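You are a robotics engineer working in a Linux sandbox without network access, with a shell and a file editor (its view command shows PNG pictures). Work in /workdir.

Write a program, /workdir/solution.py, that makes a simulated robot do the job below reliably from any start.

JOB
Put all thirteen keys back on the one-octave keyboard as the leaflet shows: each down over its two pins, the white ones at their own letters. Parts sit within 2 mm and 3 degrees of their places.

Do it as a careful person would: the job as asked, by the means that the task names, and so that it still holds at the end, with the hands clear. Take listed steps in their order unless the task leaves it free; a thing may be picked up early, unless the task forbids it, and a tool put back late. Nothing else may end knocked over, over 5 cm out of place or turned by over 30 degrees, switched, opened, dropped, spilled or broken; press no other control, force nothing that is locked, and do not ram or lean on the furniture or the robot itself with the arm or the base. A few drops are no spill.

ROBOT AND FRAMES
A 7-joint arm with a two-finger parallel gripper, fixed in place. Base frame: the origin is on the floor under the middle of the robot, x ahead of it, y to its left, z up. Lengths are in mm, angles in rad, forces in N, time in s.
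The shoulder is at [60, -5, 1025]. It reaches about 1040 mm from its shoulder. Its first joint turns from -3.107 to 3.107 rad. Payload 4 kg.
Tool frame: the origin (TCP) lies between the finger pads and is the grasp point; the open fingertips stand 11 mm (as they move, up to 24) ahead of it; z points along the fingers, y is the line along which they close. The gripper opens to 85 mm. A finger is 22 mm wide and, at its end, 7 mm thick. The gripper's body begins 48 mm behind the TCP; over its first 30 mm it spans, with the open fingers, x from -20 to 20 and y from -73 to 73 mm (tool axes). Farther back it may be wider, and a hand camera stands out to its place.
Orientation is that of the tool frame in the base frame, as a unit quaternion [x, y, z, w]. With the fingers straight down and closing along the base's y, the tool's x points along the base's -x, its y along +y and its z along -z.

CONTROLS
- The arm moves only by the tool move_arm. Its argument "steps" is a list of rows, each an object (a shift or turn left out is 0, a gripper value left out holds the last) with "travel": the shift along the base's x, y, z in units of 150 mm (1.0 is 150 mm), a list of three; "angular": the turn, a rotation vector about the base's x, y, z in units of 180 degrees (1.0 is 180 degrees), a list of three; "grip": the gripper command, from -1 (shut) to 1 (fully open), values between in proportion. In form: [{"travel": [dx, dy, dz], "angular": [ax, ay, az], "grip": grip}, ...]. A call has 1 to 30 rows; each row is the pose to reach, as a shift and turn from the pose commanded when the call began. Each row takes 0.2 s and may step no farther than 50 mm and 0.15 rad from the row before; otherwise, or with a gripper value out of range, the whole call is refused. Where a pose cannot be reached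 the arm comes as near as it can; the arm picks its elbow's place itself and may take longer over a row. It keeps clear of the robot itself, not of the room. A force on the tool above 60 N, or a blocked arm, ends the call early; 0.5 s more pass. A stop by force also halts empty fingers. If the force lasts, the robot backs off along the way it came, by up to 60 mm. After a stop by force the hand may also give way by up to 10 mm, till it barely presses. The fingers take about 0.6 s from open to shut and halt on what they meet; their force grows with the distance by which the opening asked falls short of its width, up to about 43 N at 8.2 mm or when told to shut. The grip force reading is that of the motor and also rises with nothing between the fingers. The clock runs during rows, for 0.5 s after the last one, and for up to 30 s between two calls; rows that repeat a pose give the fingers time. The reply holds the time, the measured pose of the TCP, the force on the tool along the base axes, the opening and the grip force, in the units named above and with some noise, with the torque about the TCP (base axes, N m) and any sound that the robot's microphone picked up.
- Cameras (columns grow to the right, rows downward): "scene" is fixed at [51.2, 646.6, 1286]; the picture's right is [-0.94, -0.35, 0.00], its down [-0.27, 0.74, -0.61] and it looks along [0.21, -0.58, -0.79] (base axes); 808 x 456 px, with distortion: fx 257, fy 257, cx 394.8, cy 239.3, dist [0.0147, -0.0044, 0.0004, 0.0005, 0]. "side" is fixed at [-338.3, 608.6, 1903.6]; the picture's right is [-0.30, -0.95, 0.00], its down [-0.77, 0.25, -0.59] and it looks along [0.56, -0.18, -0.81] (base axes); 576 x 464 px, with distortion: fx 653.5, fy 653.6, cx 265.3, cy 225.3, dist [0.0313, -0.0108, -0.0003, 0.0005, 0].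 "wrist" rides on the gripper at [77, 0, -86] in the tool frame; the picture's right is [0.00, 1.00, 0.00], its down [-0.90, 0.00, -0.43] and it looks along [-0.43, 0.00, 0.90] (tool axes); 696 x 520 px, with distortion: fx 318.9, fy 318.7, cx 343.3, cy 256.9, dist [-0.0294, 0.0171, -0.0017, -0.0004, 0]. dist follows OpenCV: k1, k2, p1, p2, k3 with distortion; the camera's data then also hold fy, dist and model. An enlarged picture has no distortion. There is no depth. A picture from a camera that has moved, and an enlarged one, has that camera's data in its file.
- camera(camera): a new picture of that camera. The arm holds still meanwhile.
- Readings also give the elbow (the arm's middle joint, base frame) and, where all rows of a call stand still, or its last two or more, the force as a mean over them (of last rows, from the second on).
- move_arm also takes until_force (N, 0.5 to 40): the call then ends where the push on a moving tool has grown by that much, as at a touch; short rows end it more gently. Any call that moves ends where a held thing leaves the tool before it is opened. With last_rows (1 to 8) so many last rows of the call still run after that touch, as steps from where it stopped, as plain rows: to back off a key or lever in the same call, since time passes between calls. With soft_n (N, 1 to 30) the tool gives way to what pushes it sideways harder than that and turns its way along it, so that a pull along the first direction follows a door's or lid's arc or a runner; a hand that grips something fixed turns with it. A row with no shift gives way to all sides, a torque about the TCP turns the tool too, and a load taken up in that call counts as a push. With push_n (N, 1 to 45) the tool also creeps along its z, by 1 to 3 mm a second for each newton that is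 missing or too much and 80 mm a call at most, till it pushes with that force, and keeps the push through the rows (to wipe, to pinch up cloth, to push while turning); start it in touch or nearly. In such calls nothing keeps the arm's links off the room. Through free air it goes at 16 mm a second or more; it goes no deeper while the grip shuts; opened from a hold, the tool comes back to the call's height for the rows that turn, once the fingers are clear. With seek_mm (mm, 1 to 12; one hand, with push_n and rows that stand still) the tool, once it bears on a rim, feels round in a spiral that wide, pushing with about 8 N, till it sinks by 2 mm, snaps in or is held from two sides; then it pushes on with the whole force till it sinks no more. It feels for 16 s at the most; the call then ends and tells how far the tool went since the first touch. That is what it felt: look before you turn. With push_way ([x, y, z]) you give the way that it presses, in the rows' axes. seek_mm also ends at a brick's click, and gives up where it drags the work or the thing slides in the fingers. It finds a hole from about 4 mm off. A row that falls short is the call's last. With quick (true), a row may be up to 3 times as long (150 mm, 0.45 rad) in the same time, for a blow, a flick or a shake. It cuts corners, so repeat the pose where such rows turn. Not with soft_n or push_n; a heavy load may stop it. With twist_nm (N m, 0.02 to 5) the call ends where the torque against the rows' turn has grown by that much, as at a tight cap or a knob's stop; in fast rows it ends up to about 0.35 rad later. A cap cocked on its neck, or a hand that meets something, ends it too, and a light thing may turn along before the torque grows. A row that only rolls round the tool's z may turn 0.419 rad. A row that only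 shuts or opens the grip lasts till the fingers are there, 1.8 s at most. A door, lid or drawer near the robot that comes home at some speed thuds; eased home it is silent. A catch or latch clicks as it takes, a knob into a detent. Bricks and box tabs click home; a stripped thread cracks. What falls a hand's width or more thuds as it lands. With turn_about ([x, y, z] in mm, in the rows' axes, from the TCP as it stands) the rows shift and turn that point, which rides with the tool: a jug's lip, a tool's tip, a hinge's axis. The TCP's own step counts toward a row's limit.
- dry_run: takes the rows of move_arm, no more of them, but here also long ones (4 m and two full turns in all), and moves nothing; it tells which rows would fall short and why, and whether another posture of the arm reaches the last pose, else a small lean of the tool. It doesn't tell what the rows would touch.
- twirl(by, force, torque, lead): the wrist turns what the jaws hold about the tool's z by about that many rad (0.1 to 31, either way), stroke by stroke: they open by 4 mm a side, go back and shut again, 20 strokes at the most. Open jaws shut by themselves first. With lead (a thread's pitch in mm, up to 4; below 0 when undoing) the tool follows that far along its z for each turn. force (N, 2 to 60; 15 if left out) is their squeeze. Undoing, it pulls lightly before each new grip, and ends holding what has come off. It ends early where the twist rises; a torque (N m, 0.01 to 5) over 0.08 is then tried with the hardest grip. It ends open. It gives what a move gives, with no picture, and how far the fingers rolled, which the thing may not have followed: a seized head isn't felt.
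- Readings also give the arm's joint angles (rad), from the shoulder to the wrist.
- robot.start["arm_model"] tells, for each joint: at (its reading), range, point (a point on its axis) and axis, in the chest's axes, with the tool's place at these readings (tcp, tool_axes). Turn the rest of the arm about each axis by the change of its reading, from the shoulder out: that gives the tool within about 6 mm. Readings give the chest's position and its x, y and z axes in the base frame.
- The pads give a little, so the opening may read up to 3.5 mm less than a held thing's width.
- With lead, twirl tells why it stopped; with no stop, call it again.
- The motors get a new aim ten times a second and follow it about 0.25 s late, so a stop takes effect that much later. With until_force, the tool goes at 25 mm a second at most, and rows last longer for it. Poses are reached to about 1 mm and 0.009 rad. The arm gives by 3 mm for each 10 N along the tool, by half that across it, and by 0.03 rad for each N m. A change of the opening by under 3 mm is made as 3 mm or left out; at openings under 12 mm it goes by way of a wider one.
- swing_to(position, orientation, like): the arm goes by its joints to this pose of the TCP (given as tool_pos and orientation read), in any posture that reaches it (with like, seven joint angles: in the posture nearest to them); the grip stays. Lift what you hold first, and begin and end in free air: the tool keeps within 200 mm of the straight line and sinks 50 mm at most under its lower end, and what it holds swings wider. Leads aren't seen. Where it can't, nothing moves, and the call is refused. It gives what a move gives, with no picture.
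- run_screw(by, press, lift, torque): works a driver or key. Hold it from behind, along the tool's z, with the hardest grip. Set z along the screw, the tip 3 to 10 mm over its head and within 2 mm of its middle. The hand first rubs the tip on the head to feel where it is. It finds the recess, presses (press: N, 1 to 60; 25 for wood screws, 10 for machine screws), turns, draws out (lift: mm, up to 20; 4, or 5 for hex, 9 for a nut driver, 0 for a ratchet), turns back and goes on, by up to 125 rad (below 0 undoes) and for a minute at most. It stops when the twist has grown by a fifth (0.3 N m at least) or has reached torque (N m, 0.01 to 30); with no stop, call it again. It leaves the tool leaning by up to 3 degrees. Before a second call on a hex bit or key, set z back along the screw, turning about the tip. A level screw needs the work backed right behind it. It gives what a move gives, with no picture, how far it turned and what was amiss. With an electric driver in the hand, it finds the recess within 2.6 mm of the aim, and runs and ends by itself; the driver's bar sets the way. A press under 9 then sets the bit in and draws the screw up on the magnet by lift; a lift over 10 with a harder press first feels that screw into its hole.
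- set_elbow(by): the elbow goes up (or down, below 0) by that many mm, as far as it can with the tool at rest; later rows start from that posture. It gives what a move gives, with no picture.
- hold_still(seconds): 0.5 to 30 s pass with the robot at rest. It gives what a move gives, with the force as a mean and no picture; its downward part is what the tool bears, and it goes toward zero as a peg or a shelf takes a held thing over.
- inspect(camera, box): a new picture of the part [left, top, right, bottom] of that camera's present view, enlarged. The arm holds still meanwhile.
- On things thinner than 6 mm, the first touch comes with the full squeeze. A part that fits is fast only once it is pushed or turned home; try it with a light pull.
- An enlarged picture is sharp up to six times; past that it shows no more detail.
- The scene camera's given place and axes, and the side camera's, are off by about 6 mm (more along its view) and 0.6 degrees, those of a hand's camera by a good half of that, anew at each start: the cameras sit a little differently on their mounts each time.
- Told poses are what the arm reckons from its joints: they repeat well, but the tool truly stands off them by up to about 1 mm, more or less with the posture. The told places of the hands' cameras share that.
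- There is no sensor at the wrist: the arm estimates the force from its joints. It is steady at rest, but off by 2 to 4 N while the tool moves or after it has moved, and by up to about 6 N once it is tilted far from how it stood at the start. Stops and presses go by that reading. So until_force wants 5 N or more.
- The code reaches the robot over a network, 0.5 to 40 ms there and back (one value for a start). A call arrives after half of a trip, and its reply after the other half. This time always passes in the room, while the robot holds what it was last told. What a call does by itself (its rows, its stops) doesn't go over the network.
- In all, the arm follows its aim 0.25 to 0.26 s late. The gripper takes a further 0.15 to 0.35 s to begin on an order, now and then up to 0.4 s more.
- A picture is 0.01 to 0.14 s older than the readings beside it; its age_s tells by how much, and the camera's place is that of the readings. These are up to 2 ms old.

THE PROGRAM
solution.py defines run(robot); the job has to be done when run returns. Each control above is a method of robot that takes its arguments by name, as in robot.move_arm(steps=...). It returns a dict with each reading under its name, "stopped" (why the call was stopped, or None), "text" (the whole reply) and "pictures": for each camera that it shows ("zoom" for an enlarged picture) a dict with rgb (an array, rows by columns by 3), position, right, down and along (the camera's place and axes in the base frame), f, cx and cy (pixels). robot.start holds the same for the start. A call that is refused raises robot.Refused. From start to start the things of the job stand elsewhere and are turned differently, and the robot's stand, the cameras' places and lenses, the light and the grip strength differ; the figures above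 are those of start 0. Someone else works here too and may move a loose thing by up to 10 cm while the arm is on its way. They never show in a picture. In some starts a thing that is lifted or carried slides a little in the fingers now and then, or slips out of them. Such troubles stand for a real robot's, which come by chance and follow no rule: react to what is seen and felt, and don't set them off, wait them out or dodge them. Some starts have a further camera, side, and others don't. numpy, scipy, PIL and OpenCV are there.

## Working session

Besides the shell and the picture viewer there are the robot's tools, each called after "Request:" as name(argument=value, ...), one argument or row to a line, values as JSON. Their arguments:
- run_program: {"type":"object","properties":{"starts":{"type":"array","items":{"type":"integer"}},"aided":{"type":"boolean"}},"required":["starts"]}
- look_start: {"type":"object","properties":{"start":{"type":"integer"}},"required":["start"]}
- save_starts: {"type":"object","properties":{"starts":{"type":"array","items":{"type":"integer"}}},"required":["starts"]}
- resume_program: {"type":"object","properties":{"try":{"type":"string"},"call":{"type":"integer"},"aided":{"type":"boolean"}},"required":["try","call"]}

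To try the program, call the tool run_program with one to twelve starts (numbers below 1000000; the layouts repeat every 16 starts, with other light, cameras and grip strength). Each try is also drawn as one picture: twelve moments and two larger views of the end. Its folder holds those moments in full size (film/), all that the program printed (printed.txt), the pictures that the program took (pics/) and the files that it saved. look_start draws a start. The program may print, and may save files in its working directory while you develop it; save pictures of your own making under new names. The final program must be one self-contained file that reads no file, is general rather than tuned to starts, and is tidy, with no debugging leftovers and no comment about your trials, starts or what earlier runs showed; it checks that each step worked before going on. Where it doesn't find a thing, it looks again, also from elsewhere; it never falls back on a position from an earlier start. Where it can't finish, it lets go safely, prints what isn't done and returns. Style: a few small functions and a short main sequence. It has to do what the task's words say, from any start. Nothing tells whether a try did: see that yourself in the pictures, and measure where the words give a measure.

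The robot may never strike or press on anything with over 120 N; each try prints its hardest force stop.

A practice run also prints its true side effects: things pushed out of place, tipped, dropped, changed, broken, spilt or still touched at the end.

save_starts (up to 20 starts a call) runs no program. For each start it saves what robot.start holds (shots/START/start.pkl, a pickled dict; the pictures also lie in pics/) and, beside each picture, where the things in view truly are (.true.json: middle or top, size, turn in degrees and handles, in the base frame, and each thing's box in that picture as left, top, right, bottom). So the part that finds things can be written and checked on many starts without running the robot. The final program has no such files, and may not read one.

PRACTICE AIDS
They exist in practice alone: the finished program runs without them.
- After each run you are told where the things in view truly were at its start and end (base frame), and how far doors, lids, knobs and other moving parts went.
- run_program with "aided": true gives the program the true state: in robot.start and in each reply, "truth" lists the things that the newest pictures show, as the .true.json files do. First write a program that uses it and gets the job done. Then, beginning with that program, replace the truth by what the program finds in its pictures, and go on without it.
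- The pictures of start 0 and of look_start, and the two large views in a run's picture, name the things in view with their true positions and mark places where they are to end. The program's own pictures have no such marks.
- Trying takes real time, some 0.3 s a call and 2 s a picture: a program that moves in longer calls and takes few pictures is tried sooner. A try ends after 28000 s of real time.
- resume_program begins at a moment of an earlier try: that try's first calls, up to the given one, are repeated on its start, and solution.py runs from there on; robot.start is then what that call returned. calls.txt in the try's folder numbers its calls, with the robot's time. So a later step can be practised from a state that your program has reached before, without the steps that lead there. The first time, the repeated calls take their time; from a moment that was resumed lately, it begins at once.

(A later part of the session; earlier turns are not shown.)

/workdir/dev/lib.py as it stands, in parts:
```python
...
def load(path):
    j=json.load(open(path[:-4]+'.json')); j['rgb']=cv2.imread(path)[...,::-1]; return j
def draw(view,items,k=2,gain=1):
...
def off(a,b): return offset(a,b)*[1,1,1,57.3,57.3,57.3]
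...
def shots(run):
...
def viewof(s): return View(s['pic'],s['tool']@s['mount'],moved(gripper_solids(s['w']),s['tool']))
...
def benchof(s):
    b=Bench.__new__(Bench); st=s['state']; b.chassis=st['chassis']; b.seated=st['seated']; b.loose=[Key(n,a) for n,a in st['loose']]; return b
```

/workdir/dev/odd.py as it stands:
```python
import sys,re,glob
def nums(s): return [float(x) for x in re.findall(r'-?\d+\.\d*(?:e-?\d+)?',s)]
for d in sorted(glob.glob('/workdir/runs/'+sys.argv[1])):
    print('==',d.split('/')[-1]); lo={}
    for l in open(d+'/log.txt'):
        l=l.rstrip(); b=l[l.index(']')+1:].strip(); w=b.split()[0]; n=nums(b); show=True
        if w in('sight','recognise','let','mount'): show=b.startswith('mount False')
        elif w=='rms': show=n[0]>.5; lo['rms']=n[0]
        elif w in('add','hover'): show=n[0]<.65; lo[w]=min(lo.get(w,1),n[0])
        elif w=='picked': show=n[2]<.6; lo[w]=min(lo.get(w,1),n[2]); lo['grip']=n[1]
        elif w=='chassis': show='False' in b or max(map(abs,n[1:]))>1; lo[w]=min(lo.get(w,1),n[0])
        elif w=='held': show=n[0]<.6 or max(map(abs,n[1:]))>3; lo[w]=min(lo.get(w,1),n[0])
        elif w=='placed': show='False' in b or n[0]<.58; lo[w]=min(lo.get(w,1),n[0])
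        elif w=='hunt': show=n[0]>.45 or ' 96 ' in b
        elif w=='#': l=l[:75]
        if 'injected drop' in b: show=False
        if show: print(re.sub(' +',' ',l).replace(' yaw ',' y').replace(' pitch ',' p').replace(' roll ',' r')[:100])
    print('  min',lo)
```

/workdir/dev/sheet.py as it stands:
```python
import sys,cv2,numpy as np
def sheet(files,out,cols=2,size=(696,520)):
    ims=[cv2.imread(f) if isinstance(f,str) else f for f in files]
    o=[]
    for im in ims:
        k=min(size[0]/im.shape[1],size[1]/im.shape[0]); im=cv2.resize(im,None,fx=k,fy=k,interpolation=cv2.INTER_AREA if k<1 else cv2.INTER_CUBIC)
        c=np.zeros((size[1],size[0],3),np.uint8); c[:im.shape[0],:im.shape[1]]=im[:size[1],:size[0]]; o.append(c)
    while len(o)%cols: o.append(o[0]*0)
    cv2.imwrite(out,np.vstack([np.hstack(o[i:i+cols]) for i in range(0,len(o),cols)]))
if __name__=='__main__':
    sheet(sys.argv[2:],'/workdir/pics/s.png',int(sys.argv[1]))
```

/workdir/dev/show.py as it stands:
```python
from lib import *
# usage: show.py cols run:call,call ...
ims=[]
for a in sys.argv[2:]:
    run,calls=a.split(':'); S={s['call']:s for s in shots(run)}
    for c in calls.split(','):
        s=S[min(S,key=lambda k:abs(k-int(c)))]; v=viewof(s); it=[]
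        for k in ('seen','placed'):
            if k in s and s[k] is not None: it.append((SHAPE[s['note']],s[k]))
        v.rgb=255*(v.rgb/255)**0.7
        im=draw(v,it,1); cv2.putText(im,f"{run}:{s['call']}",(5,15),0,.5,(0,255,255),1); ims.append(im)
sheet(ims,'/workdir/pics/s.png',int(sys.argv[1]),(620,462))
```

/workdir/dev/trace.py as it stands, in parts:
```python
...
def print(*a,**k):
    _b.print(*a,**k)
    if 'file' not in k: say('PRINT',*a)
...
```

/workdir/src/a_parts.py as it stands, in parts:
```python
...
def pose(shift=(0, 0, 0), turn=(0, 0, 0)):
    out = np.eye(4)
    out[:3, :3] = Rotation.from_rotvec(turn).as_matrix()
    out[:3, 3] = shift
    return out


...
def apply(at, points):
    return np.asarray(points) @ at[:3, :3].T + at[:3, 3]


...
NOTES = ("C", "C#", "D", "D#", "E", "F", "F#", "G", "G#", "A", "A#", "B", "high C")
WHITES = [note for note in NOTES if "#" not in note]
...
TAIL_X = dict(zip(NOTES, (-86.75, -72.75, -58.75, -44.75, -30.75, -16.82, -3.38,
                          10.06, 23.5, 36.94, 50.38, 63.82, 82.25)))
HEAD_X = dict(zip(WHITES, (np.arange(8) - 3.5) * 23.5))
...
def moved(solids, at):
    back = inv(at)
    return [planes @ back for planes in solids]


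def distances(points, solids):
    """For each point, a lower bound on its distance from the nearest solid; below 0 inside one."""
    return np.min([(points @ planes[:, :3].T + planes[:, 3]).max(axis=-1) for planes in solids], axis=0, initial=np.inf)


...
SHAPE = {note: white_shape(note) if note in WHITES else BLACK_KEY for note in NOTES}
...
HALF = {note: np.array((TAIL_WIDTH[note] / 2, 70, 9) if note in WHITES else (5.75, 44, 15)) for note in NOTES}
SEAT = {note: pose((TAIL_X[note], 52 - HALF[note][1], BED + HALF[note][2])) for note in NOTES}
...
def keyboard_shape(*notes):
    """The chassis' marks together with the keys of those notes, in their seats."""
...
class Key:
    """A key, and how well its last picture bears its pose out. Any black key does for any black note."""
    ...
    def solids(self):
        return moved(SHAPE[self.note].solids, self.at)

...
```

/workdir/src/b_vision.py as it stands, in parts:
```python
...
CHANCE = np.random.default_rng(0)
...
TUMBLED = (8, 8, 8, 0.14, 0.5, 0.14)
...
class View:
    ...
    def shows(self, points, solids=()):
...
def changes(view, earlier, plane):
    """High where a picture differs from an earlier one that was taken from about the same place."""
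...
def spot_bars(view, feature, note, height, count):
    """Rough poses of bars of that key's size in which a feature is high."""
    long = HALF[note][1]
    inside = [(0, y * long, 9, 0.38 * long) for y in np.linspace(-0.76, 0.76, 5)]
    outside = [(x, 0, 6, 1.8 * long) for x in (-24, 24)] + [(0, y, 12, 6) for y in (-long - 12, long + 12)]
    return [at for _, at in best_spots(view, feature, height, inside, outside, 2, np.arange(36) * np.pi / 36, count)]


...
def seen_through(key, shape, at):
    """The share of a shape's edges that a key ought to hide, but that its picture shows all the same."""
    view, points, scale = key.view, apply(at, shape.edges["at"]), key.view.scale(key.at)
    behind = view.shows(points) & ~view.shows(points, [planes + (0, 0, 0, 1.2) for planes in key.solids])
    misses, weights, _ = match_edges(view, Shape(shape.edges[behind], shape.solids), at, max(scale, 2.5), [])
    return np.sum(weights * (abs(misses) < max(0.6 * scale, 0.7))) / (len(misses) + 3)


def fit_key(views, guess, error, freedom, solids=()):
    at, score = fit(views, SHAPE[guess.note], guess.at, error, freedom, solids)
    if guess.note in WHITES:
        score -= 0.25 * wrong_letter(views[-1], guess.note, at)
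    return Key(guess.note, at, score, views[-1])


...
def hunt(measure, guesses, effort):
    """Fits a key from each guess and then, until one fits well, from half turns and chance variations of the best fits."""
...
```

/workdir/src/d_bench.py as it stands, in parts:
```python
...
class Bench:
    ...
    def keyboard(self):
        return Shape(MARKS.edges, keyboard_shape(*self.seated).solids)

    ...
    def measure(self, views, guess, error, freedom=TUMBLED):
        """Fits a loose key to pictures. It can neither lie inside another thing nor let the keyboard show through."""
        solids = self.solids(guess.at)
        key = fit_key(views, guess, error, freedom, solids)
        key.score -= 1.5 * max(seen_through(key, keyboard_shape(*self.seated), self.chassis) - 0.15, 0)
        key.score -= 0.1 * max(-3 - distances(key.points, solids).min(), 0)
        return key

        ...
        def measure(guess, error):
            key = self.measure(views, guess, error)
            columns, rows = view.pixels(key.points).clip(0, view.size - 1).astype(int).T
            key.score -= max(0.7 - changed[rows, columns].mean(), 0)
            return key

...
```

```bash
cd /workdir && python3 dev/odd.py '020*7020' | head -60; python3 dev/odd.py '020*7037' | head -50;  python3 dev/odd.py '020*7054'
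```

```text
== 020_start7020
[3] UNWIND [ 1.24 0.32 -0.01 1.51 0. 1.31 1.9 ] [ 1.24 0.3 0. 1.25 -0.01 1.59 0.02]
[66] PRINT C: the fingers did not close on it as planned
[73] PRINT C: it is no longer where it was seen
[168] INJECT F 0.12
[190] held F True 0.92 [ 0.05 0.55 -1.72 3.86 -0. 0.05]
[212] INJECT G 0.46
[219] SEARCH KEYBOARD
[226] hunt 96 G -0.24 [390.5 460.7 781.2] y-83.3 p21.2 r-134.0 err 41 19.8s
[265] PRINT G: no key for it is to be seen
[346] SEARCH KEYBOARD
[391] PRINT G: no key for it is to be seen
[410] # move_arm ["stopped in row 5: the force on the tool changed by as
[417] # move_arm ["stopped in row 5: the force on the tool changed by as
[424] # move_arm ["stopped in row 5: the force on the tool changed by as
[431] # move_arm ["stopped in row 5: the force on the tool changed by as
[438] # move_arm ["stopped in row 6: the force on the tool changed by as
[445] # move_arm ["stopped in row 5: the force on the tool changed by as
[445] PRINT C#: it does not go onto its pins
[456] SETDOWN F# 0.00 [275.9 577.8 762.3] y-160.5 p-0.3 r0.2 err 1 [ 1.49 0.98 0.64 1.13 -0.57 1.19 
[544] INJECT G# 1
[556] PRINT G#: it is no longer where it was seen
[574] hunt 12 A# 0.54 [698.8 559.8 785.3] y43.0 p-0.9 r-114.0 err 99 2.4s
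[621] PRINT G#: it is no longer where it was seen
[636] hunt 12 A# 0.61 [717. 589.5 771.7] y-134.3 p-3.8 r-89.3 err 99 2.4s
[748] held G# True 0.8 [ 0.01 0.43 -0.32 -3.7 -0.03 -0.07]
[749] # move_arm ["stopped in row 6: the force on the tool changed by as
[775] held G# True 0.85 [ 0. -2.01 -3.01 -5.62 -0.03 -0.09]
[783] # move_arm ["stopped in row 7: the force on the tool changed by as
[783] PRINT G#: it does not go onto its pins
[789] # move_arm ["stopped in row 16: the force on the tool changed by a
[794] SETDOWN G# 0.00 [270.3 564.2 761.9] y-162.3 p-0.1 r0.0 err 1 [ 1.54 1.07 0.74 0.97 -0.51 1.42 
[794] SEARCH KEYBOARD
[802] hunt 96 G# 0.78 [537.2 404.7 785.9] y-49.0 p7.0 r54.2 err 1 21.5s
[809] # move_arm ["stopped in row 7: the force on the tool changed by as
[809] PRINT G#: the fingers met something on the way down
[818] # move_arm ["stopped in row 6: the force on the tool changed by as
[818] PRINT G#: the fingers met something on the way down
[828] # move_arm ["stopped in row 6: the force on the tool changed by as
[828] PRINT G#: the fingers met something on the way down
[838] # move_arm ["stopped in row 8: the force on the tool changed by as
[838] PRINT G#: the fingers met something on the way down
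[847] # move_arm ["stopped in row 6: the force on the tool changed by as
[847] PRINT G#: the fingers met something on the way down
[857] # move_arm ["stopped in row 5: the force on the tool changed by as
[857] PRINT G#: the fingers met something on the way down
[867] # move_arm ["stopped in row 10: the force on the tool changed by a
[867] PRINT G#: the fingers met something on the way down
[876] # move_arm ["stopped in row 8: the force on the tool changed by as
[876] PRINT G#: the fingers met something on the way down
[885] # move_arm ["stopped in row 6: the force on the tool changed by as
[885] PRINT G#: the fingers met something on the way down
[895] # move_arm ["stopped in row 7: the force on the tool changed by as
[895] PRINT G#: the fingers met something on the way down
[904] # move_arm ["stopped in row 6: the force on the tool changed by as
[904] PRINT G#: the fingers met something on the way down
[913] # move_arm ["stopped in row 6: the force on the tool changed by as
[913] PRINT G#: the fingers met something on the way down
[923] # move_arm ["stopped in row 10: the force on the tool changed by a
[923] PRINT A#: the fingers met something on the way down
== 020_start7037
[3] UNWIND [-0.45 0.49 -0.92 1.52 0.4 1.33 2.63] [ 0.22 0.3 0.11 1.25 -0.04 1.59 0.04]
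[123] INJECT E 0.7
[130] SEARCH KEYBOARD
[137] hunt 96 E 0.82 [404.8 264.4 777.8] y-56.0 p0.3 r42.0 err 1 0.7s
[173] INJECT F 0.25
[214] PRINT G: the fingers did not close on it as planned
[221] PRINT G: it is no longer where it was seen
[238] INJECT G 0.3
[282] INJECT A 0.8
[290] SEARCH KEYBOARD
[297] hunt 96 A 0.28 [432.3 259.3 784.2] y-43.3 p-0.3 r-89.9 err 4 19.1s
[332] PRINT A: no key for it is to be seen
[377] # move_arm ["stopped in row 9: the force on the tool changed by as
[382] held high C True 0.95 [-0.18 -0.91 3.24 -9.65 -0.02 -0.29]
[382] PRINT high C: it has to be gripped anew
[389] # move_arm ["stopped in row 16: the force on the tool changed by a
[394] SETDOWN high C 0.00 [114.4 457.7 755.6] y164.9 p0.3 r-0.2 err 1 [ 0.89 0.98 -1.03 1.58 0.79 1.
[411] # move_arm ["stopped in row 10: the force on the tool changed by a
[416] held high C True 0.89 [-0.19 -0.22 3.96 -7.78 -0.01 -0.33]
[416] PRINT high C: it has to be gripped anew
[426] SETDOWN high C 0.00 [123.5 488. 755.4] y54.6 p-0.5 r0.1 err 1 [ 0.94 0.78 -0.67 1.71 0.45 0.74
[442] # move_arm ["stopped in row 6: the force on the tool changed by as
[447] PRINT high C: it has to be gripped anew
[457] SETDOWN high C 0.00 [ 96.9 442.2 755. ] y57.0 p-0.0 r0.1 err 1 [ 1.07 0.69 -0.62 1.82 0.51 0.7
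[473] # move_arm ["stopped in row 9: the force on the tool changed by as
[478] held high C True 0.94 [-0.23 -0.4 4.73 -7.54 -0.03 -0.23]
[478] PRINT high C: it has to be gripped anew
[488] SETDOWN high C 0.00 [467.3 114.5 755.3] y111.8 p0.2 r0.2 err 1 [-0.28 0.82 -0.9 1.81 0.71 1.04
[504] # move_arm ["stopped in row 5: the force on the tool changed by as
[511] # move_arm ["stopped in row 5: the force on the tool changed by as
[518] # move_arm ["stopped in row 5: the force on the tool changed by as
[523] PRINT high C: it has to be gripped anew
[533] SETDOWN high C 0.00 [433.8 100.1 755. ] y141.4 p0.0 r0.1 err 0 [ 0.77 0.62 0.67 1.96 -0.46 0.7
[549] # move_arm ["stopped in row 8: the force on the tool changed by as
[554] held high C True 0.98 [-0.02 -0.9 4.82 -5.82 0.01 0.03]
[556] # move_arm ["stopped in row 9: the force on the tool changed by as
[561] held high C True 0.89 [ 0.02 0.11 5.79 -5.06 0. 0.01]
[561] PRINT high C: it has to be gripped anew
[571] SETDOWN high C 0.00 [ 91.2 463.1 755.9] y154.4 p-0.0 r-0.3 err 1 [ 0.9 0.97 -1.05 1.68 0.76 1.
[588] # move_arm ["stopped in row 10: the force on the tool changed by a
[593] held high C True 0.89 [ -0.14 -0.81 3.56 -10.21 -0.05 -0.17]
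[593] PRINT high C: it has to be gripped anew
[603] SETDOWN high C 0.00 [131.4 413.4 755.5] y-58.5 p0.0 r0.0 err 1 [ 1.52 0.53 0.05 2.02 0.23 0.5 
[626] held high C True 0.94 [-0.11 -0.39 3.47 -7.68 -0.01 0.04]
[626] PRINT high C: it has to be gripped anew
[636] SETDOWN high C 0.00 [115.9 437.7 755.7] y-127.6 p0.1 r0.2 err 1 [ 1.72 0.64 0.31 1.79 -0.06 0.
[653] # move_arm ["stopped in row 6: the force on the tool changed by as
[660] # move_arm ["stopped in row 7: the force on the tool changed by as
[665] held high C True 0.85 [-0.11 -0.59 1.93 -7.01 -0.04 -0.14]
== 020_start7054
[3] UNWIND [-0.5 0.55 -1.13 1.45 0.5 1.45 2.51] [ 0.25 0.3 0.11 1.24 -0.03 1.6 0.04]
[200] INJECT A 0.87
[223] held A True 0.8 [ 0.08 -3.23 0.11 -0.03 0.03 -0.66]
[229] SETDOWN A 0.00 [515.7 103. 755.6] y151.7 p-0.2 r90.0 err 1 [ 0.57 0.69 0.54 1.76 -0.46 0.82 -1
[251] SETDOWN A 0.00 [565.5 167.9 816.3] y132.6 p90.0 r176.8 err 1 [0.88 0.75 0.07 1.63 0.84 1.07 0.
[273] SETDOWN A 0.00 [503.3 120.1 755.5] y155.1 p-0.1 r0.0 err 1 [ 0. 0.78 0.54 2.2 1.65 -1.14 -0.27
[275] UNWIND [ 0. 0.78 0.54 2.2 1.65 -1.14 -0.27] [ 0.25 0.16 0.67 1.74 2.26 -1.37 -1.36]
[304] UNWIND [ 1.59 0.61 1.06 1.91 2.51 -1. -1.04] [ 0.87 0.44 1.16 1.26 2.74 -1.68 -0.59]
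[332] UNWIND [ 1.67 0.7 1.24 1.92 2.38 -1.1 -0.91] [ 0.91 0.49 1.27 1.26 2.67 -1.71 -0.54]
[342] INJECT high C 0.79
[349] UNWIND [ 1.44 0.95 1.19 1.4 2.26 -1.37 -1.15] [ 0.29 0.3 0.17 1.24 -0.05 1.6 0.06]
[364] SEARCH KEYBOARD
[371] hunt 96 high C 0.88 [438.5 362.9 793. ] y-166.1 p0.0 r-179.6 err 0 19.6s
[584] PRINT All thirteen keys are in their seats.
  min {'rms': 0.24, 'add': 0.84, 'hover': 0.79, 'picked': 0.78, 'grip': 34.6, 'chassis': 0.82, 'held': 0.69, 'placed': 0.75}Traceback (most recent call last):
  File "/workdir/dev/odd.py", line 17, in <module>
    if show: print(re.sub(' +',' ',l).replace(' yaw ',' y').replace(' pitch ',' p').replace(' roll ',' r')[:100])
             ~~~~~^^^^^^^^^^^^^^^^^^^^^^^^^^^^^^^^^^^^^^^^^^^^^^^^^^^^^^^^^^^^^^^^^^^^^^^^^^^^^^^^^^^^^^^^^^^^^^^
BrokenPipeError: [Errno 32] Broken pipe
```

```bash
cd /workdir; ls -la pics/s.png
```

```text
-rw-r--r-- 1 agent agent 2102538 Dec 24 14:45 pics/s.png
```

View /workdir/pics/s.png

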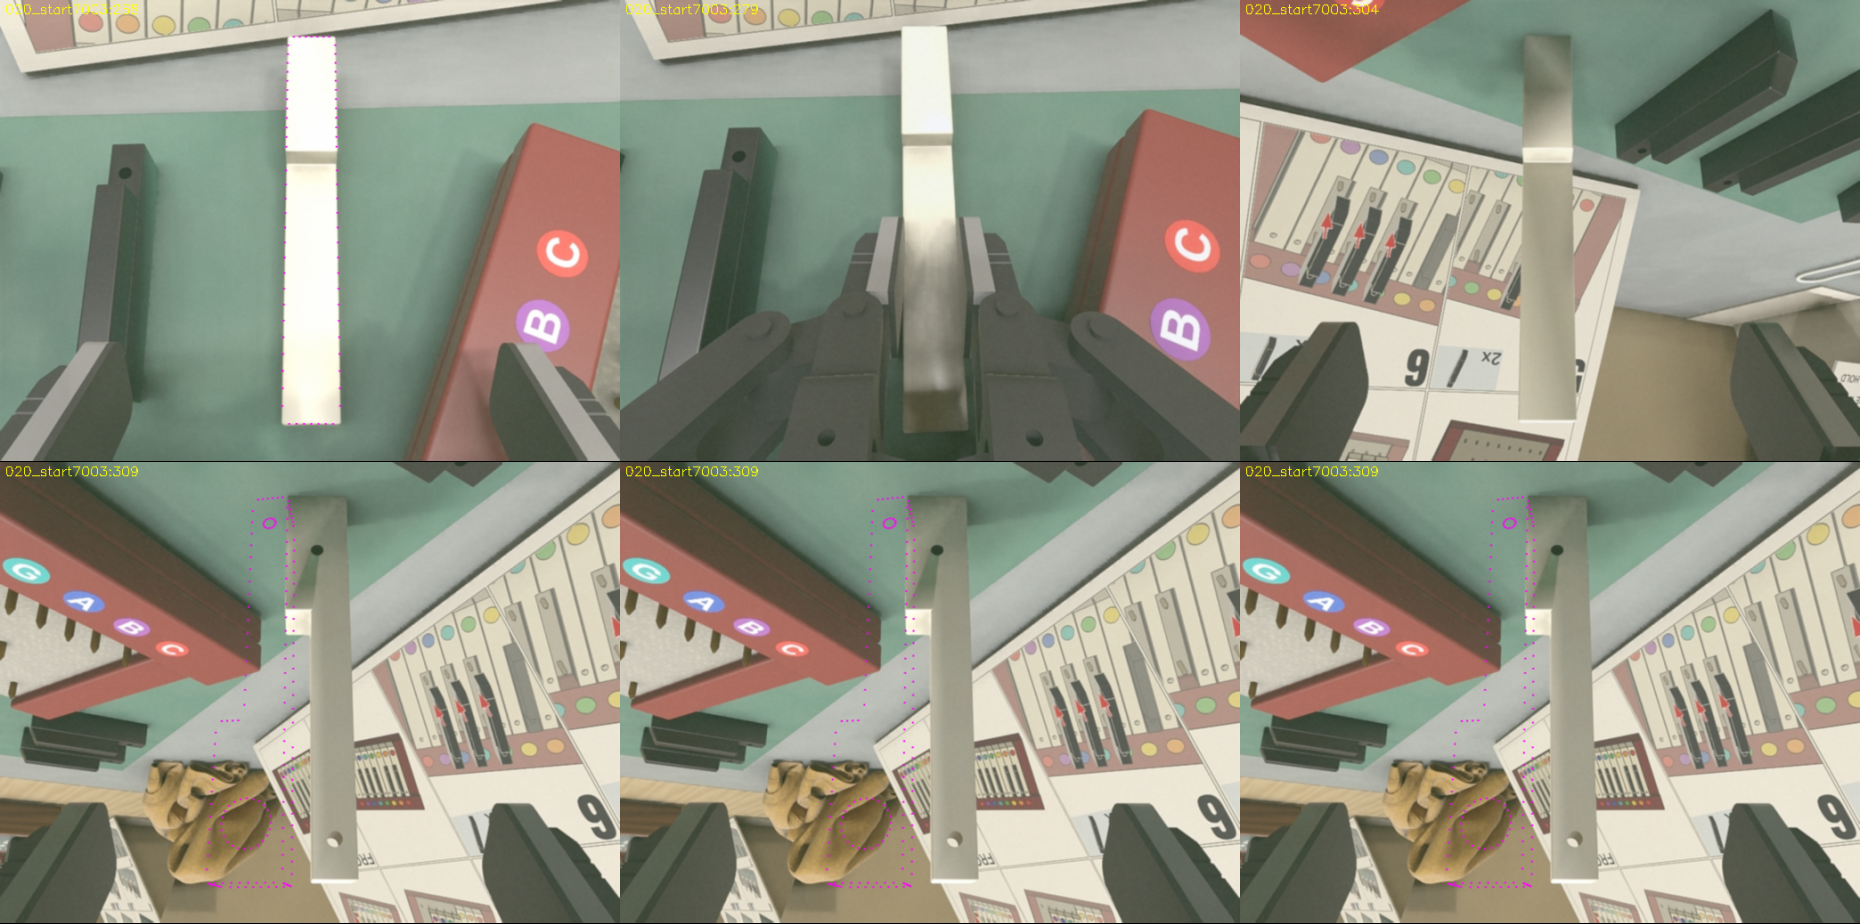

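```bash
cd /workdir/dev; python3 show.py 3 020_start7020:221,222,226 020_start7037:292,293,297; cd ..; grep -h -B3 -A6 "slipped out" runs/01[4-8]*/log.txt | cut -c1-200 | head -70
```

```text
[297] hover G# 0.92 [372.2 669.1 760.8] yaw -45.0 pitch -0.0 roll -0.0
[302] picked 11.6 33.8 0.93 [-0.05 -0.29  0.84  0.11 -0.07 -0.21]
[304]    # move_arm ['stopped in row 7: the held thing left the tool; the commanded pose is now the measured one']
[304] PRINT A#: it slipped out of the fingers
[307] SEARCH KEYBOARD
[312]   hunt 96 A# 0.48 [477.3 546.  785.8] yaw -43.7 pitch -0.9 roll 26.3 14.9s
[312] add A# 0.48 [477.3 546.  785.8] yaw -43.7 pitch -0.9 roll 26.3
[314]   recognise 1 A# 0.43 [481.7 551.5 782.2] yaw -48.6 pitch 3.5 roll 24.2
[316]   recognise 1 A# 0.52 [480.7 546.2 789.3] yaw -40.2 pitch -3.7 roll -148.9
[319]   recognise 1 A# 0.59 [459.8 550.6 756. ] yaw -30.1 pitch -15.2 roll -152.3
--
[135] hover G 0.91 [351.5 478.9 754.8] yaw -44.8 pitch 0.0 roll 0.0
[140] picked 12.4 33.7 0.94 [-0.12  0.02  0.45  0.23 -0.02 -0.25]
[142]    # move_arm ['stopped in row 4: the held thing left the tool; the commanded pose is now the measured one']
[142] PRINT G: it slipped out of the fingers
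[148]   recognise 8 G 0.94 [389.8 484.1 755.2] yaw -54.1 pitch 0.1 roll -0.0
[148] add G 0.94 [389.8 484.1 755.2] yaw -54.1 pitch 0.1 roll -0.0
[150]   recognise 8 G 0.94 [389.7 484.1 755.8] yaw -54.1 pitch 0.5 roll 0.2
[150] hover G 0.93 [389.6 483.9 754.9] yaw -54.1 pitch -0.0 roll 0.0
[155] picked 12.4 33.5 0.95 [-0.   -0.02  0.52  0.31  0.   -0.12]
[158]  chassis True 0.89 [ 0.28 -0.37  0.    0.    0.   -0.  ]
```

View /workdir/pics/s.png

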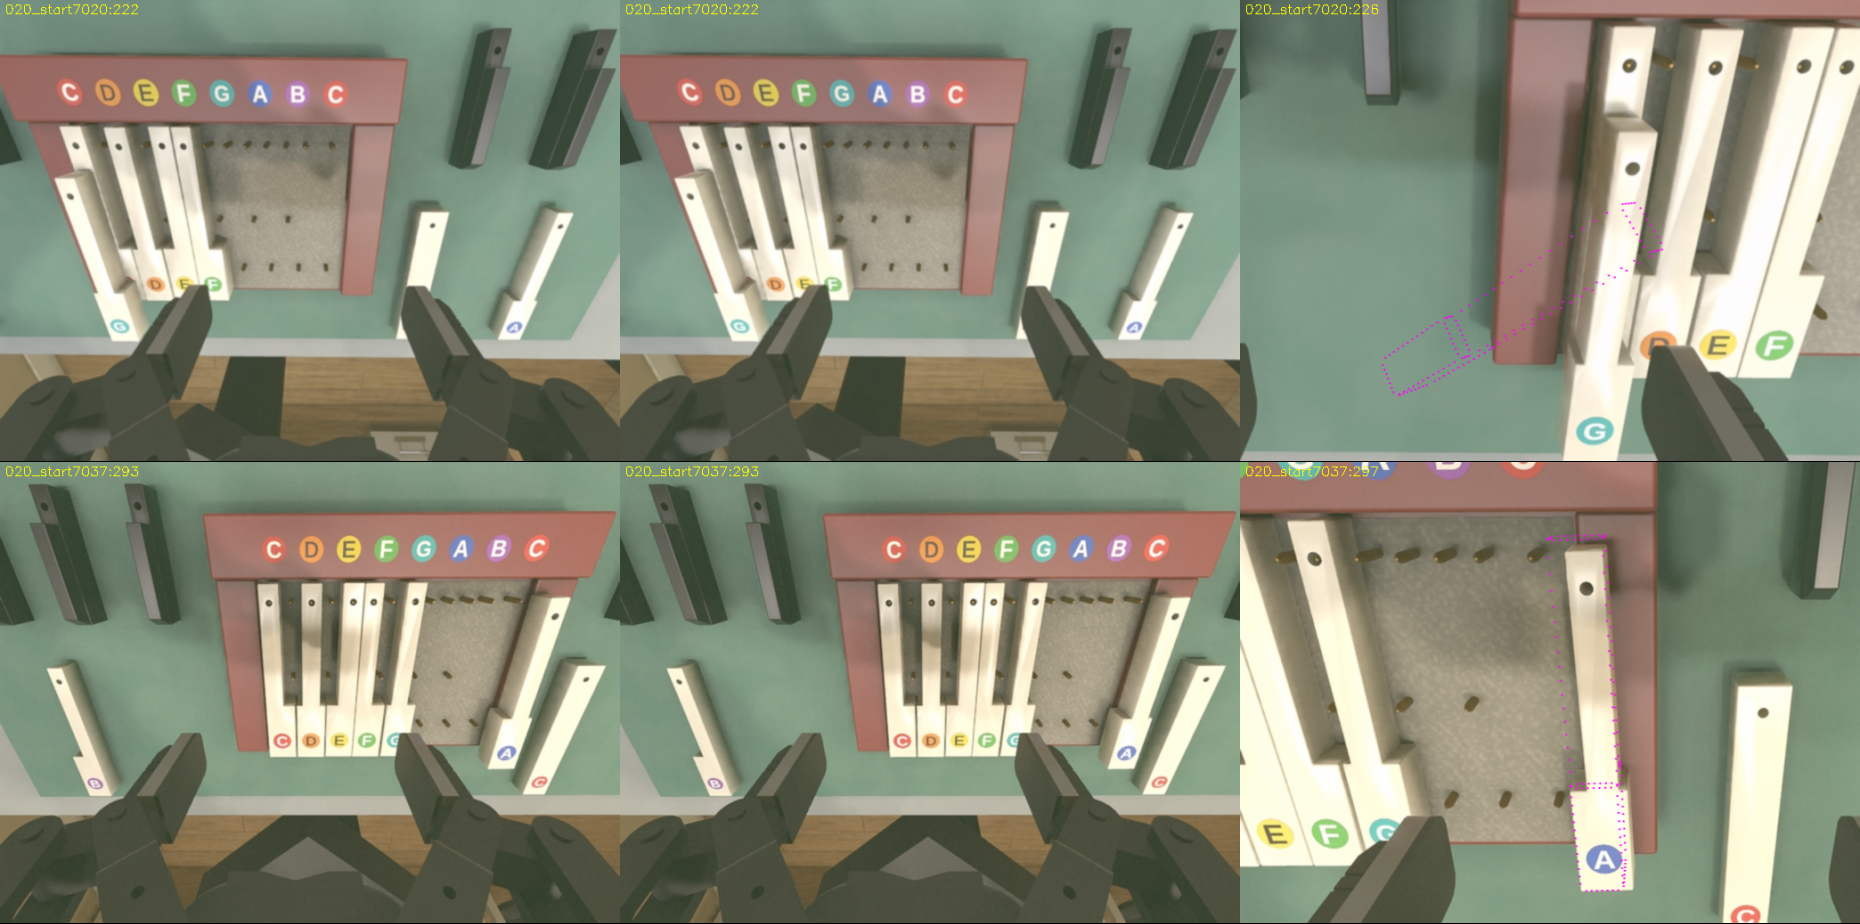

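```bash
cd /workdir/dev; ls; cat > t_k0.py <<'E'
from lib import *
S=shots('020_start7037')
for i,s in enumerate(S):
    if 'kbsearch' in s: print(i,s['call'],s['kbsearch'],s['state']['seated'])
s=[s for s in S if s['call']==297][0]
T=s['truth']; print(type(T)); 
T=T['things'] if isinstance(T,dict) else T
print(T[0]); print([t for t in T if t['name'].startswith('white')][5])
E
python3 t_k0.py; grep -c "SEARCH KEYBOARD" ../runs/*/log.txt | grep -v ':0'; nproc
```

```text
base.py
black.pkl
cal.py
cal005.pkl
cal005b.pkl
ed.py
geo0.py
geo1.py
geo2.py
geo3.py
h2.pkl
joints.py
kb122.pkl
lib.py
mkresume.py
odd.py
onkb.py
onkb2.py
onkb3.py
rec.py
resume_blacks.py
sheet.py
show.py
t.py
t1.py
t2.py
t3.py
t_black.py
t_black2.py
t_cal.py
t_cal2.py
t_ch.py
t_far.py
t_flat.py
t_ins.py
t_key.py
t_plan.py
t_rel.py
t_rep.py
t_spot.py
t_wander.py
thru.py
trace.py
txt.py
z_gather.py
z_main1.py
z_test.py
55 137 E ['C', 'D']
95 297 A ['C', 'D', 'E', 'F', 'G']
262 932 A ['C', 'D', 'E', 'F', 'G', 'B']
439 1628 D# ['C', 'D', 'E', 'F', 'G', 'B', 'C#']
473 1744 A# ['C', 'D', 'E', 'F', 'G', 'B', 'C#', 'D#', 'F#', 'G#']
505 1827 A ['C', 'D', 'D#', 'E', 'F', 'F#', 'G', 'G#', 'A#', 'B']
709 2666 C# ['C', 'D', 'D#', 'E', 'F', 'F#', 'G', 'G#', 'A#', 'B', 'high C']
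<class 'list'>
{'name': 'keyboard chassis', 'centre': [378.0, 346.0, 764.0], 'size': [250.0, 184.0, 36.0], 'yaw': -45.0, 'tilt': 0, 'foot_top_z': [746.0, 782.0]}
{'name': 'white key', 'centre': [431.0, 256.0, 781.0], 'size': [22.0, 140.0, 18.0], 'yaw': -43.0, 'tilt': 0, 'foot_top_z': [772.0, 790.0]}
../runs/013_start122/log.txt:7
../runs/014_start1015/log.txt:4
../runs/014_start2001/log.txt:6
../runs/014_start3002/log.txt:1
../runs/014_start4003/log.txt:17
../runs/016_start5034/log.txt:9
../runs/018_start5051/log.txt:1
../runs/018_start6008/log.txt:1
../runs/020_start7003/log.txt:6
../runs/020_start7020/log.txt:7
../runs/020_start7037/log.txt:7
../runs/020_start7054/log.txt:1
2
```

```bash
cd /workdir/dev; cat > kbcases.py <<'E'
from lib import *
# collects the keyboard searches of aided runs
out=[]
for run in sys.argv[1:]:
  for d in sorted(glob.glob('/workdir/runs/'+run)):
    name=d.split('/')[-1]; S=shots(name); seen=[]
    for i,s in enumerate(S):
        if 'kbsearch' not in s or not s['truth']: continue
        note,st=s['kbsearch'],s['state']; ch=st['chassis']
        T=[t for t in s['truth'] if t['name'].startswith('white' if note in WHITES else 'black')]
        def stray(t):
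            c=apply(inv(ch),t['centre'])
            if (abs(c[:2])-(125,92)).max()>25: return False
            return all(norm(c-SEAT[n][:3,3]-((HEAD_X[n]-TAIL_X[n])*X if n in WHITES else 0))>2.5 for n in NOTES)
        T=[t for t in T if stray(t) and t['centre'][2]>ch[2,3]+18]
        j=i
        while S[j]['pic']['f']>340: j-=1
        if i-j!=2: continue
        e=[k for k in range(j) if S[k]['pic']['f']<340 and norm(S[k]['tool'][:3,3]-S[j]['tool'][:3,3])<4 and not any('kbsearch' in q for q in S[k:k+3])]
        held=[q for q in S[:j] if 'note' in q and q.get('seen') is not None]
        sig=(note,tuple(T[0]['centre']) if T else None,len(st['seated']))
        if sig in seen: continue
        seen.append(sig)
        print(name,s['call'],note,len(st['seated']),[(apply(inv(ch),t['centre']).round(),t['yaw'],t['tilt']) for t in T],S[e[-1]]['call'])
        out.append(dict(run=name,call=s['call'],note=note,state=st,truth=T,earlier=S[e[-1]],shots=S[j:i+1]))
pickle.dump(out,open('kbcases.pkl','wb'))
E
python3 kbcases.py '013*' '020*'
```

```text
013_start122 45 C# 8 [(array([-118.,   36.,   47.]), -42.0, 8)] 2
013_start122 62 C# 8 [(array([-117.,   27.,   37.]), -137.0, 90)] 2
013_start122 178 C# 8 [] 2
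013_start122 217 D# 9 [(array([19., 31., 49.]), -45.0, 21)] 199
013_start122 234 D# 9 [(array([-25.,  25.,  53.]), -43.0, 0)] 199
013_start122 270 F# 10 [(array([-85.,  38.,  53.]), -47.0, 0)] 252
013_start122 287 F# 10 [(array([14., 19., 44.]), 133.0, 90)] 252
020_start7003 326 E 2 [] 194
020_start7003 744 E 12 [] 735
020_start7020 226 G 4 [(array([-86., -46.,  47.]), -45.0, 0)] 202
020_start7020 802 G# 10 [(array([21.,  5., 39.]), -39.0, 54)] 534
020_start7020 1116 C 9 [(array([-90., -48.,  47.]), -33.0, 0)] 1091
020_start7020 1175 G 9 [(array([-90., -48.,  47.]), -33.0, 0)] 1091
020_start7037 137 E 2 [(array([ 75., -38.,  34.]), -56.0, 42)] 113
020_start7037 297 A 5 [(array([101., -27.,  35.]), -43.0, 0)] 272
020_start7037 932 A 6 [(array([102., -31.,  35.]), -44.0, 0)] 361
020_start7037 1628 D# 7 [] 1521
020_start7037 1744 A# 10 [(array([13., 29., 53.]), -45.0, 0)] 1711
020_start7037 1827 A 10 [(array([102., -36.,  35.]), -44.0, 0)] 1818
020_start7037 2666 C# 11 [] 2256
020_start7054 371 high C 7 [(array([ 57., -59.,  47.]), 14.0, 0)] 330
```

```bash
cd /workdir/dev; cat > t_k1.py <<'E'
from lib import *
C=[c for c in pickle.load(open('kbcases.pkl','rb')) if (c['run'][-4:],c['call']) in [('7020',226),('7037',297),('7054',371)]]
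ims=[]
for c in C:
    b=benchof(c); b.footprints=[]; view=viewof(c['shots'][0]); note=c['note']
    ch=changes(view,viewof(c['earlier']),pose(35*Z)@b.chassis)
    spots=spot_bars(view,ch,note,b.mat+42,4)
    print([off(b.chassis,s).round()[[0,1,5]] for s in spots])
    views=[viewof(s) for s in c['shots'][1:]]
    t=c['truth'][0]; at=pose(t['centre'],np.radians(t['yaw'])*Z)@pose((TAIL_X[note]-HEAD_X[note],0,0))
    k=b.measure(views,Key(note,at),2); k2=fit_key(views,Key(note,at),2,TUMBLED,b.solids(at))
    print(note,k.score,k2.score,seen_through(k,keyboard_shape(*b.seated),b.chassis),off(at,k.at))
    ims+=[draw(view,[],1),cv2.cvtColor((ch*255).astype(np.uint8),cv2.COLOR_GRAY2BGR),draw(views[0],[(SHAPE[note],k.at)],1)]
sheet(ims,'/workdir/pics/s.png',3,(520,390))
E
python3 t_k1.py
```

```text
[array([-115.,  -30.,  150.]), array([-114.,  -71.,  145.]), array([-87., -81., 175.]), array([ -86.,  -43., -170.])]
G 0.83805364 0.83805364 0.12243352 [ 0.26 -0.26  0.32 -0.06  0.94 -0.05]
[array([ 91., -19., 180.]), array([-249.,  -59.,  170.]), array([  94.,  -46., -155.]), array([-249.,   33.,   95.])]
A 0.92437994 0.92437994 0.0 [-0.01 -0.09  0.35  0.1  -0.39 -0.1 ]
[array([ 70., -46.,  -9.]), array([ -23., -160.,   96.]), array([ 67., -77.,   6.]), array([  18., -126.,   -4.])]
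high C 0.9645922 0.9645922 0.003280472 [-0.47  0.02  0.05  0.04 -0.4  -0.12]
```

View /workdir/pics/s.png

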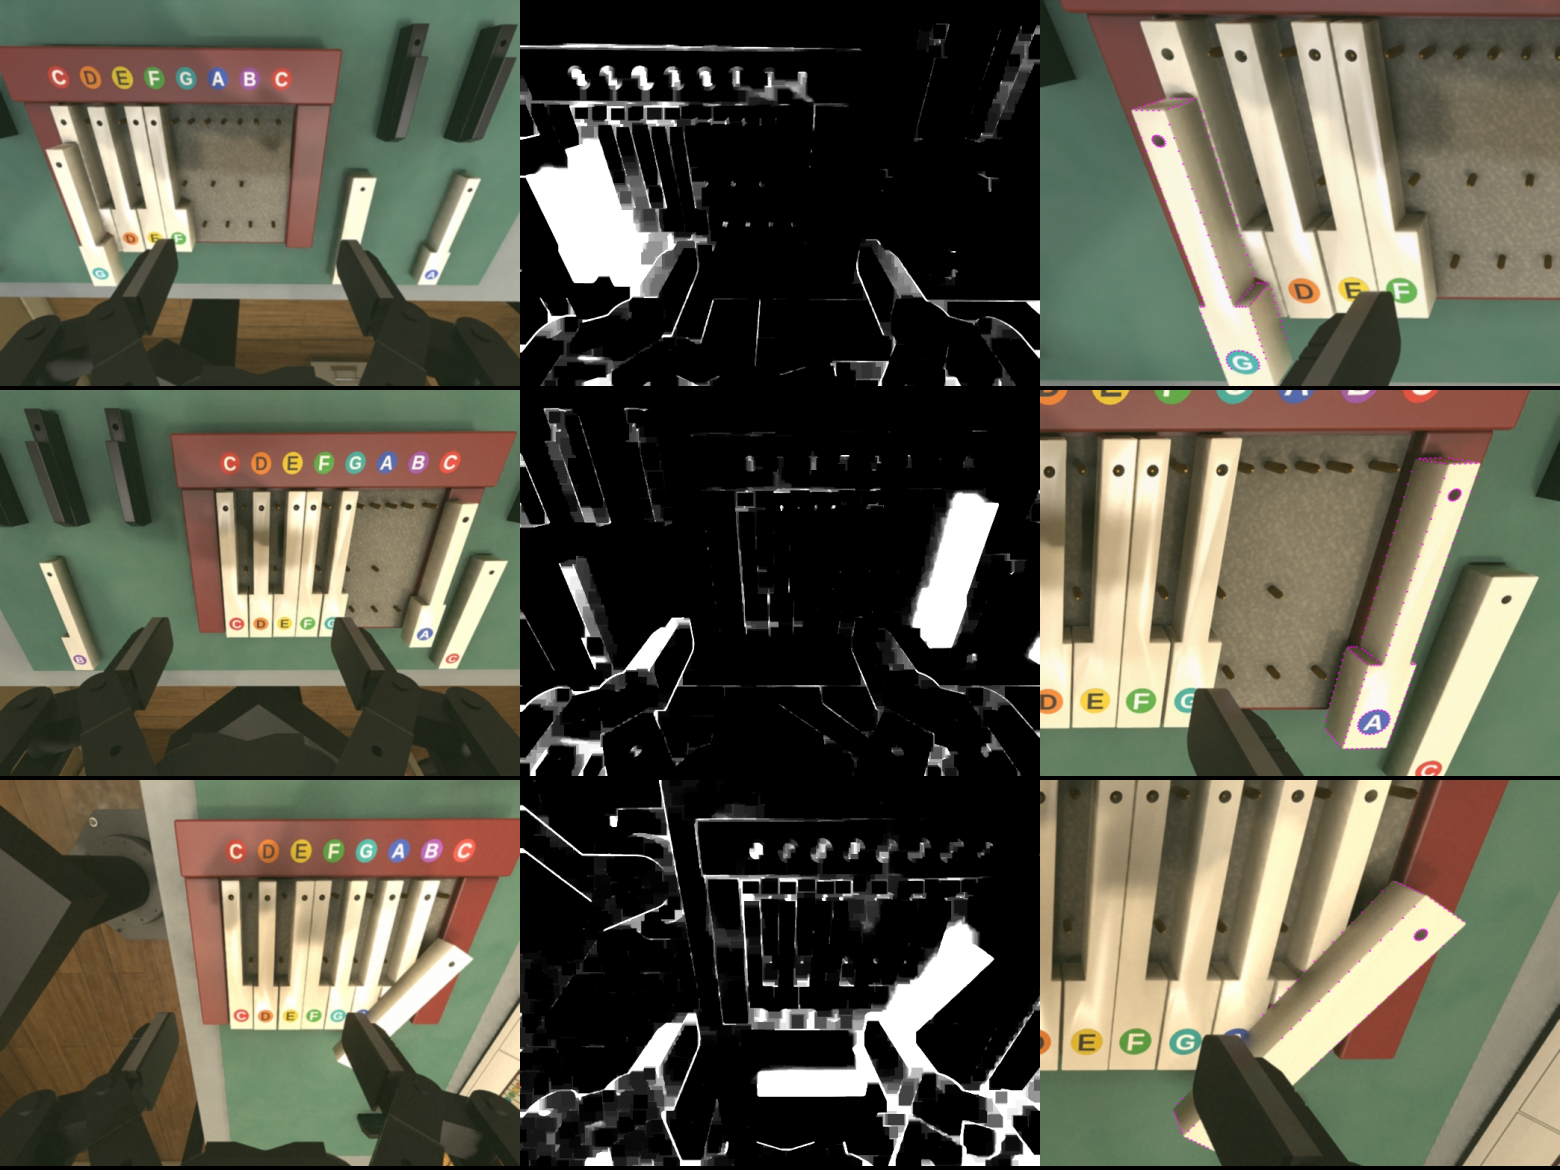

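```bash
cd /workdir; mkdir -p old/v5 && cp src/*.py old/v5/; cd dev; cat > rum.py <<'E'
def edge_gaps(view, known=()):
    """For each of twelve directions, how many pixels lie between a pixel and the nearest edge that runs that way."""
    light = np.log(view.rgb + 25) * 125
    dx, dy = cv2.Sobel(light, -1, 1, 0), cv2.Sobel(light, -1, 0, 1)
    edges = cv2.Canny(dx.astype(np.int16), dy.astype(np.int16), LO, HI, L2gradient=True) > 0
    normal = np.angle(((dx + 1j * dy) ** 2).sum(axis=2)) / 2
    return np.array([cv2.distanceTransform(np.uint8(~edges | (abs(np.cos(normal - way)) > 0.26)), cv2.DIST_L2, 3)
                     for way in np.arange(12) * np.pi / 12]), edges
LO,HI=30,70
def rough_support(view, gaps, edges, poses, blur):
    seen = (inv(view.at) @ poses).astype(np.float32)
    (x, y, z), (u, v, w) = (np.moveaxis(seen[:, :3] @ np.c_[edges[f], [k] * len(edges)].T.astype(np.float32), 1, 0) for f, k in (("at", 1), ("along", 0)))
    eye = -np.einsum("nij,ni->nj", seen[:, :3, :3], seen[:, :3, 3])
    facing = np.any([eye @ face.T > (face * edges["at"]).sum(axis=1) + 20 for face in edges["faces"].swapaxes(0, 1)], axis=0)
    way = np.rint(np.arctan2(v * z - y * w, u * z - x * w) * (12 / np.pi)).astype(int) % 12
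    columns, rows = ((c / z * view.f + view.centre[i] + 0.5).clip(0, view.size[i] - 1).astype(int) for i, c in enumerate((x, y)))
    near = 1 / (1 + np.square(gaps[way, rows, columns] * z / (view.f * blur)))
    return (near * facing).sum(axis=1) / (facing.sum(axis=1) + 3)

def poses_of(shifts, turns):
    out = np.tile(np.eye(4), (len(shifts), 1, 1))
    out[:, :3, :3], out[:, :3, 3] = turns.as_matrix(), shifts
    return out

def rummage(views, note, spot, spread, solids, N=100000, rng=CHANCE):
    gaps = [edge_gaps(view)[0] for view in views]
    spine = np.array([(0, y * HALF[note][1], 0, 1) for y in (-0.8, 0, 0.8)])
    def room(poses):
        return distances((spine @ poses.swapaxes(1, 2))[..., :3].reshape(-1,3), solids).reshape(-1,3).min(axis=1)
    def merit(poses, blur, step):
        edges = SHAPE[note].edges[::step]
        return np.prod([rough_support(v, g, edges, poses, blur) for v, g in zip(views, gaps)], axis=0) * (room(poses) > 1)
    poses = spot @ poses_of(rng.uniform((-spread, -spread, 0), (spread, spread, 60), (N, 3)),
                            Rotation.from_euler("ZXY", rng.uniform(-1, 1, (N, 3)) ** (1, 3, 1) * (np.pi, 0.6, np.pi)))
    poses = poses[abs(room(poses) - 10) < 9]
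    merits = merit(poses, 3, 8)
    for count, blur, rounds, step in SCHED:
        poses = poses[merits.argsort()[::-1][:count]]
        merits = merit(poses, blur, step)
        for _ in range(rounds):
            n = len(poses)
            moves = rng.normal(0, (1, 4, 1, 0.03, 0.2, 0.03), (n, 6)) * blur * rng.uniform(0, 1, (n, 1))
            jump = rng.random(n) < 0.4
            trial = poses @ poses_of(moves[:, :3], Rotation.from_rotvec(moves[:, 3:]) * Rotation.from_euler("ZY", rng.integers(0, 4, (n, 2)) * (np.pi, np.pi / 2) * jump[:, None]))
            m = merit(trial, blur, step)
            better = m > merits
            poses[better], merits[better] = trial[better], m[better]
    o = merits.argsort()[::-1]
    return poses[o], merits[o]
SCHED=((4000,3,10,4),(1000,2,30,3),(250,1,60,2))
E
cat > t_k2.py <<'E'
from lib import *
exec(open('rum.py').read())
for a in sys.argv[1:]: exec(a)
C=[c for c in pickle.load(open('kbcases.pkl','rb')) if c['truth']]
ims=[]
for c in C:
    b=benchof(c); note=c['note']; views=[viewof(c['shots'][0]),viewof(c['shots'][2])]
    t=c['truth'][0]; mid=((HEAD_X[note]-TAIL_X[note]) if note in WHITES else 0,0,0)
    err=lambda at: norm(apply(at,mid)-t['centre'])
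    solids=b.solids(pose(30*Z)@b.chassis,pins=True); solids=[solids[0]]+moved(b.keyboard.solids,b.chassis)+[s for k in b.loose for s in k.solids]
    t0=time.time(); P,M=rummage(views,note,b.chassis,140,solids); t1=time.time()
    e=np.array([err(p) for p in P]); r=np.nonzero(e<4)[0]
    k=hunt(partial(b.measure,views),[Key(note,p) for p in P[:24]],12)
    print(c['run'][-4:],c['call'],note,'vis',[int(v.shows(np.array([t['centre']]))[0]) for v in views],f'base {norm(views[0].at[:3,3]-views[1].at[:3,3]):.0f} top {M[0]**.5:.2f} e {e[0]:.0f} rank',r[:1],len(r),f'final {k.score:.2f} e {err(k.at):.0f} tilt {np.degrees(np.arccos(k.at[2,2])):.0f}/{t["tilt"]}  {t1-t0:.1f}s {time.time()-t1:.1f}s')
    ims+=[cv2.cvtColor(edge_gaps(views[0])[1].astype(np.uint8)*255,8),draw(views[1],[(SHAPE[note],k.at)],1)]
pickle.dump(ims,open('/tmp/ims.pkl','wb'))
E
python3 t_k2.py
```

```text
t122 45 C# vis [1, 1] base 134 top 0.54 e 109 rank [4] 2 final 0.90 e 0 tilt 8/8  2.3s 0.4s
t122 62 C# vis [1, 1] base 131 top 0.58 e 65 rank [94] 1 final 0.00 e 165 tilt 168/90  2.2s 1.1s
t122 217 D# vis [1, 1] base 130 top 0.64 e 2 rank [0] 2 final 0.82 e 0 tilt 21/21  2.1s 0.9s
t122 234 D# vis [1, 1] base 131 top 0.62 e 1 rank [0] 8 final 0.61 e 1 tilt 2/0  2.1s 3.3s
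t122 270 F# vis [1, 1] base 132 top 0.60 e 65 rank [57] 3 final 0.88 e 1 tilt 1/0  2.1s 3.1s
t122 287 F# vis [1, 1] base 131 top 0.62 e 1 rank [0] 3 final 0.81 e 2 tilt 92/90  2.1s 0.9s
7020 226 G vis [1, 1] base 210 top 0.60 e 2 rank [0] 9 final 0.84 e 1 tilt 1/0  2.3s 0.6s
7020 802 G# vis [1, 1] base 121 top 0.55 e 29 rank [20] 2 final 0.80 e 1 tilt 54/54  2.0s 0.9s
7020 1116 C vis [1, 1] base 148 top 0.51 e 61 rank [125] 1 final 0.31 e 86 tilt 96/0  2.2s 3.1s
7020 1175 G vis [1, 1] base 199 top 0.67 e 1 rank [0] 4 final 0.85 e 1 tilt 0/0  2.0s 1.0s
7037 137 E vis [1, 1] base 122 top 0.57 e 106 rank [120] 2 final 0.48 e 107 tilt 83/42  2.3s 1.4s
7037 297 A vis [1, 1] base 186 top 0.56 e 144 rank [2] 3 final 0.91 e 0 tilt 0/0  2.3s 0.7s
7037 932 A vis [1, 1] base 228 top 0.52 e 203 rank [8] 5 final 0.82 e 1 tilt 0/0  2.2s 0.3s
7037 1744 A# vis [1, 1] base 123 top 0.59 e 1 rank [0] 4 final 0.88 e 1 tilt 1/0  2.1s 1.0s
7037 1827 A vis [1, 1] base 201 top 0.59 e 180 rank [151] 1 final 0.05 e 149 tilt 92/0  2.3s 3.1s
7054 371 high C vis [1, 1] base 165 top 0.70 e 1 rank [0] 2 final 0.94 e 0 tilt 0/0  2.3s 0.9s
```

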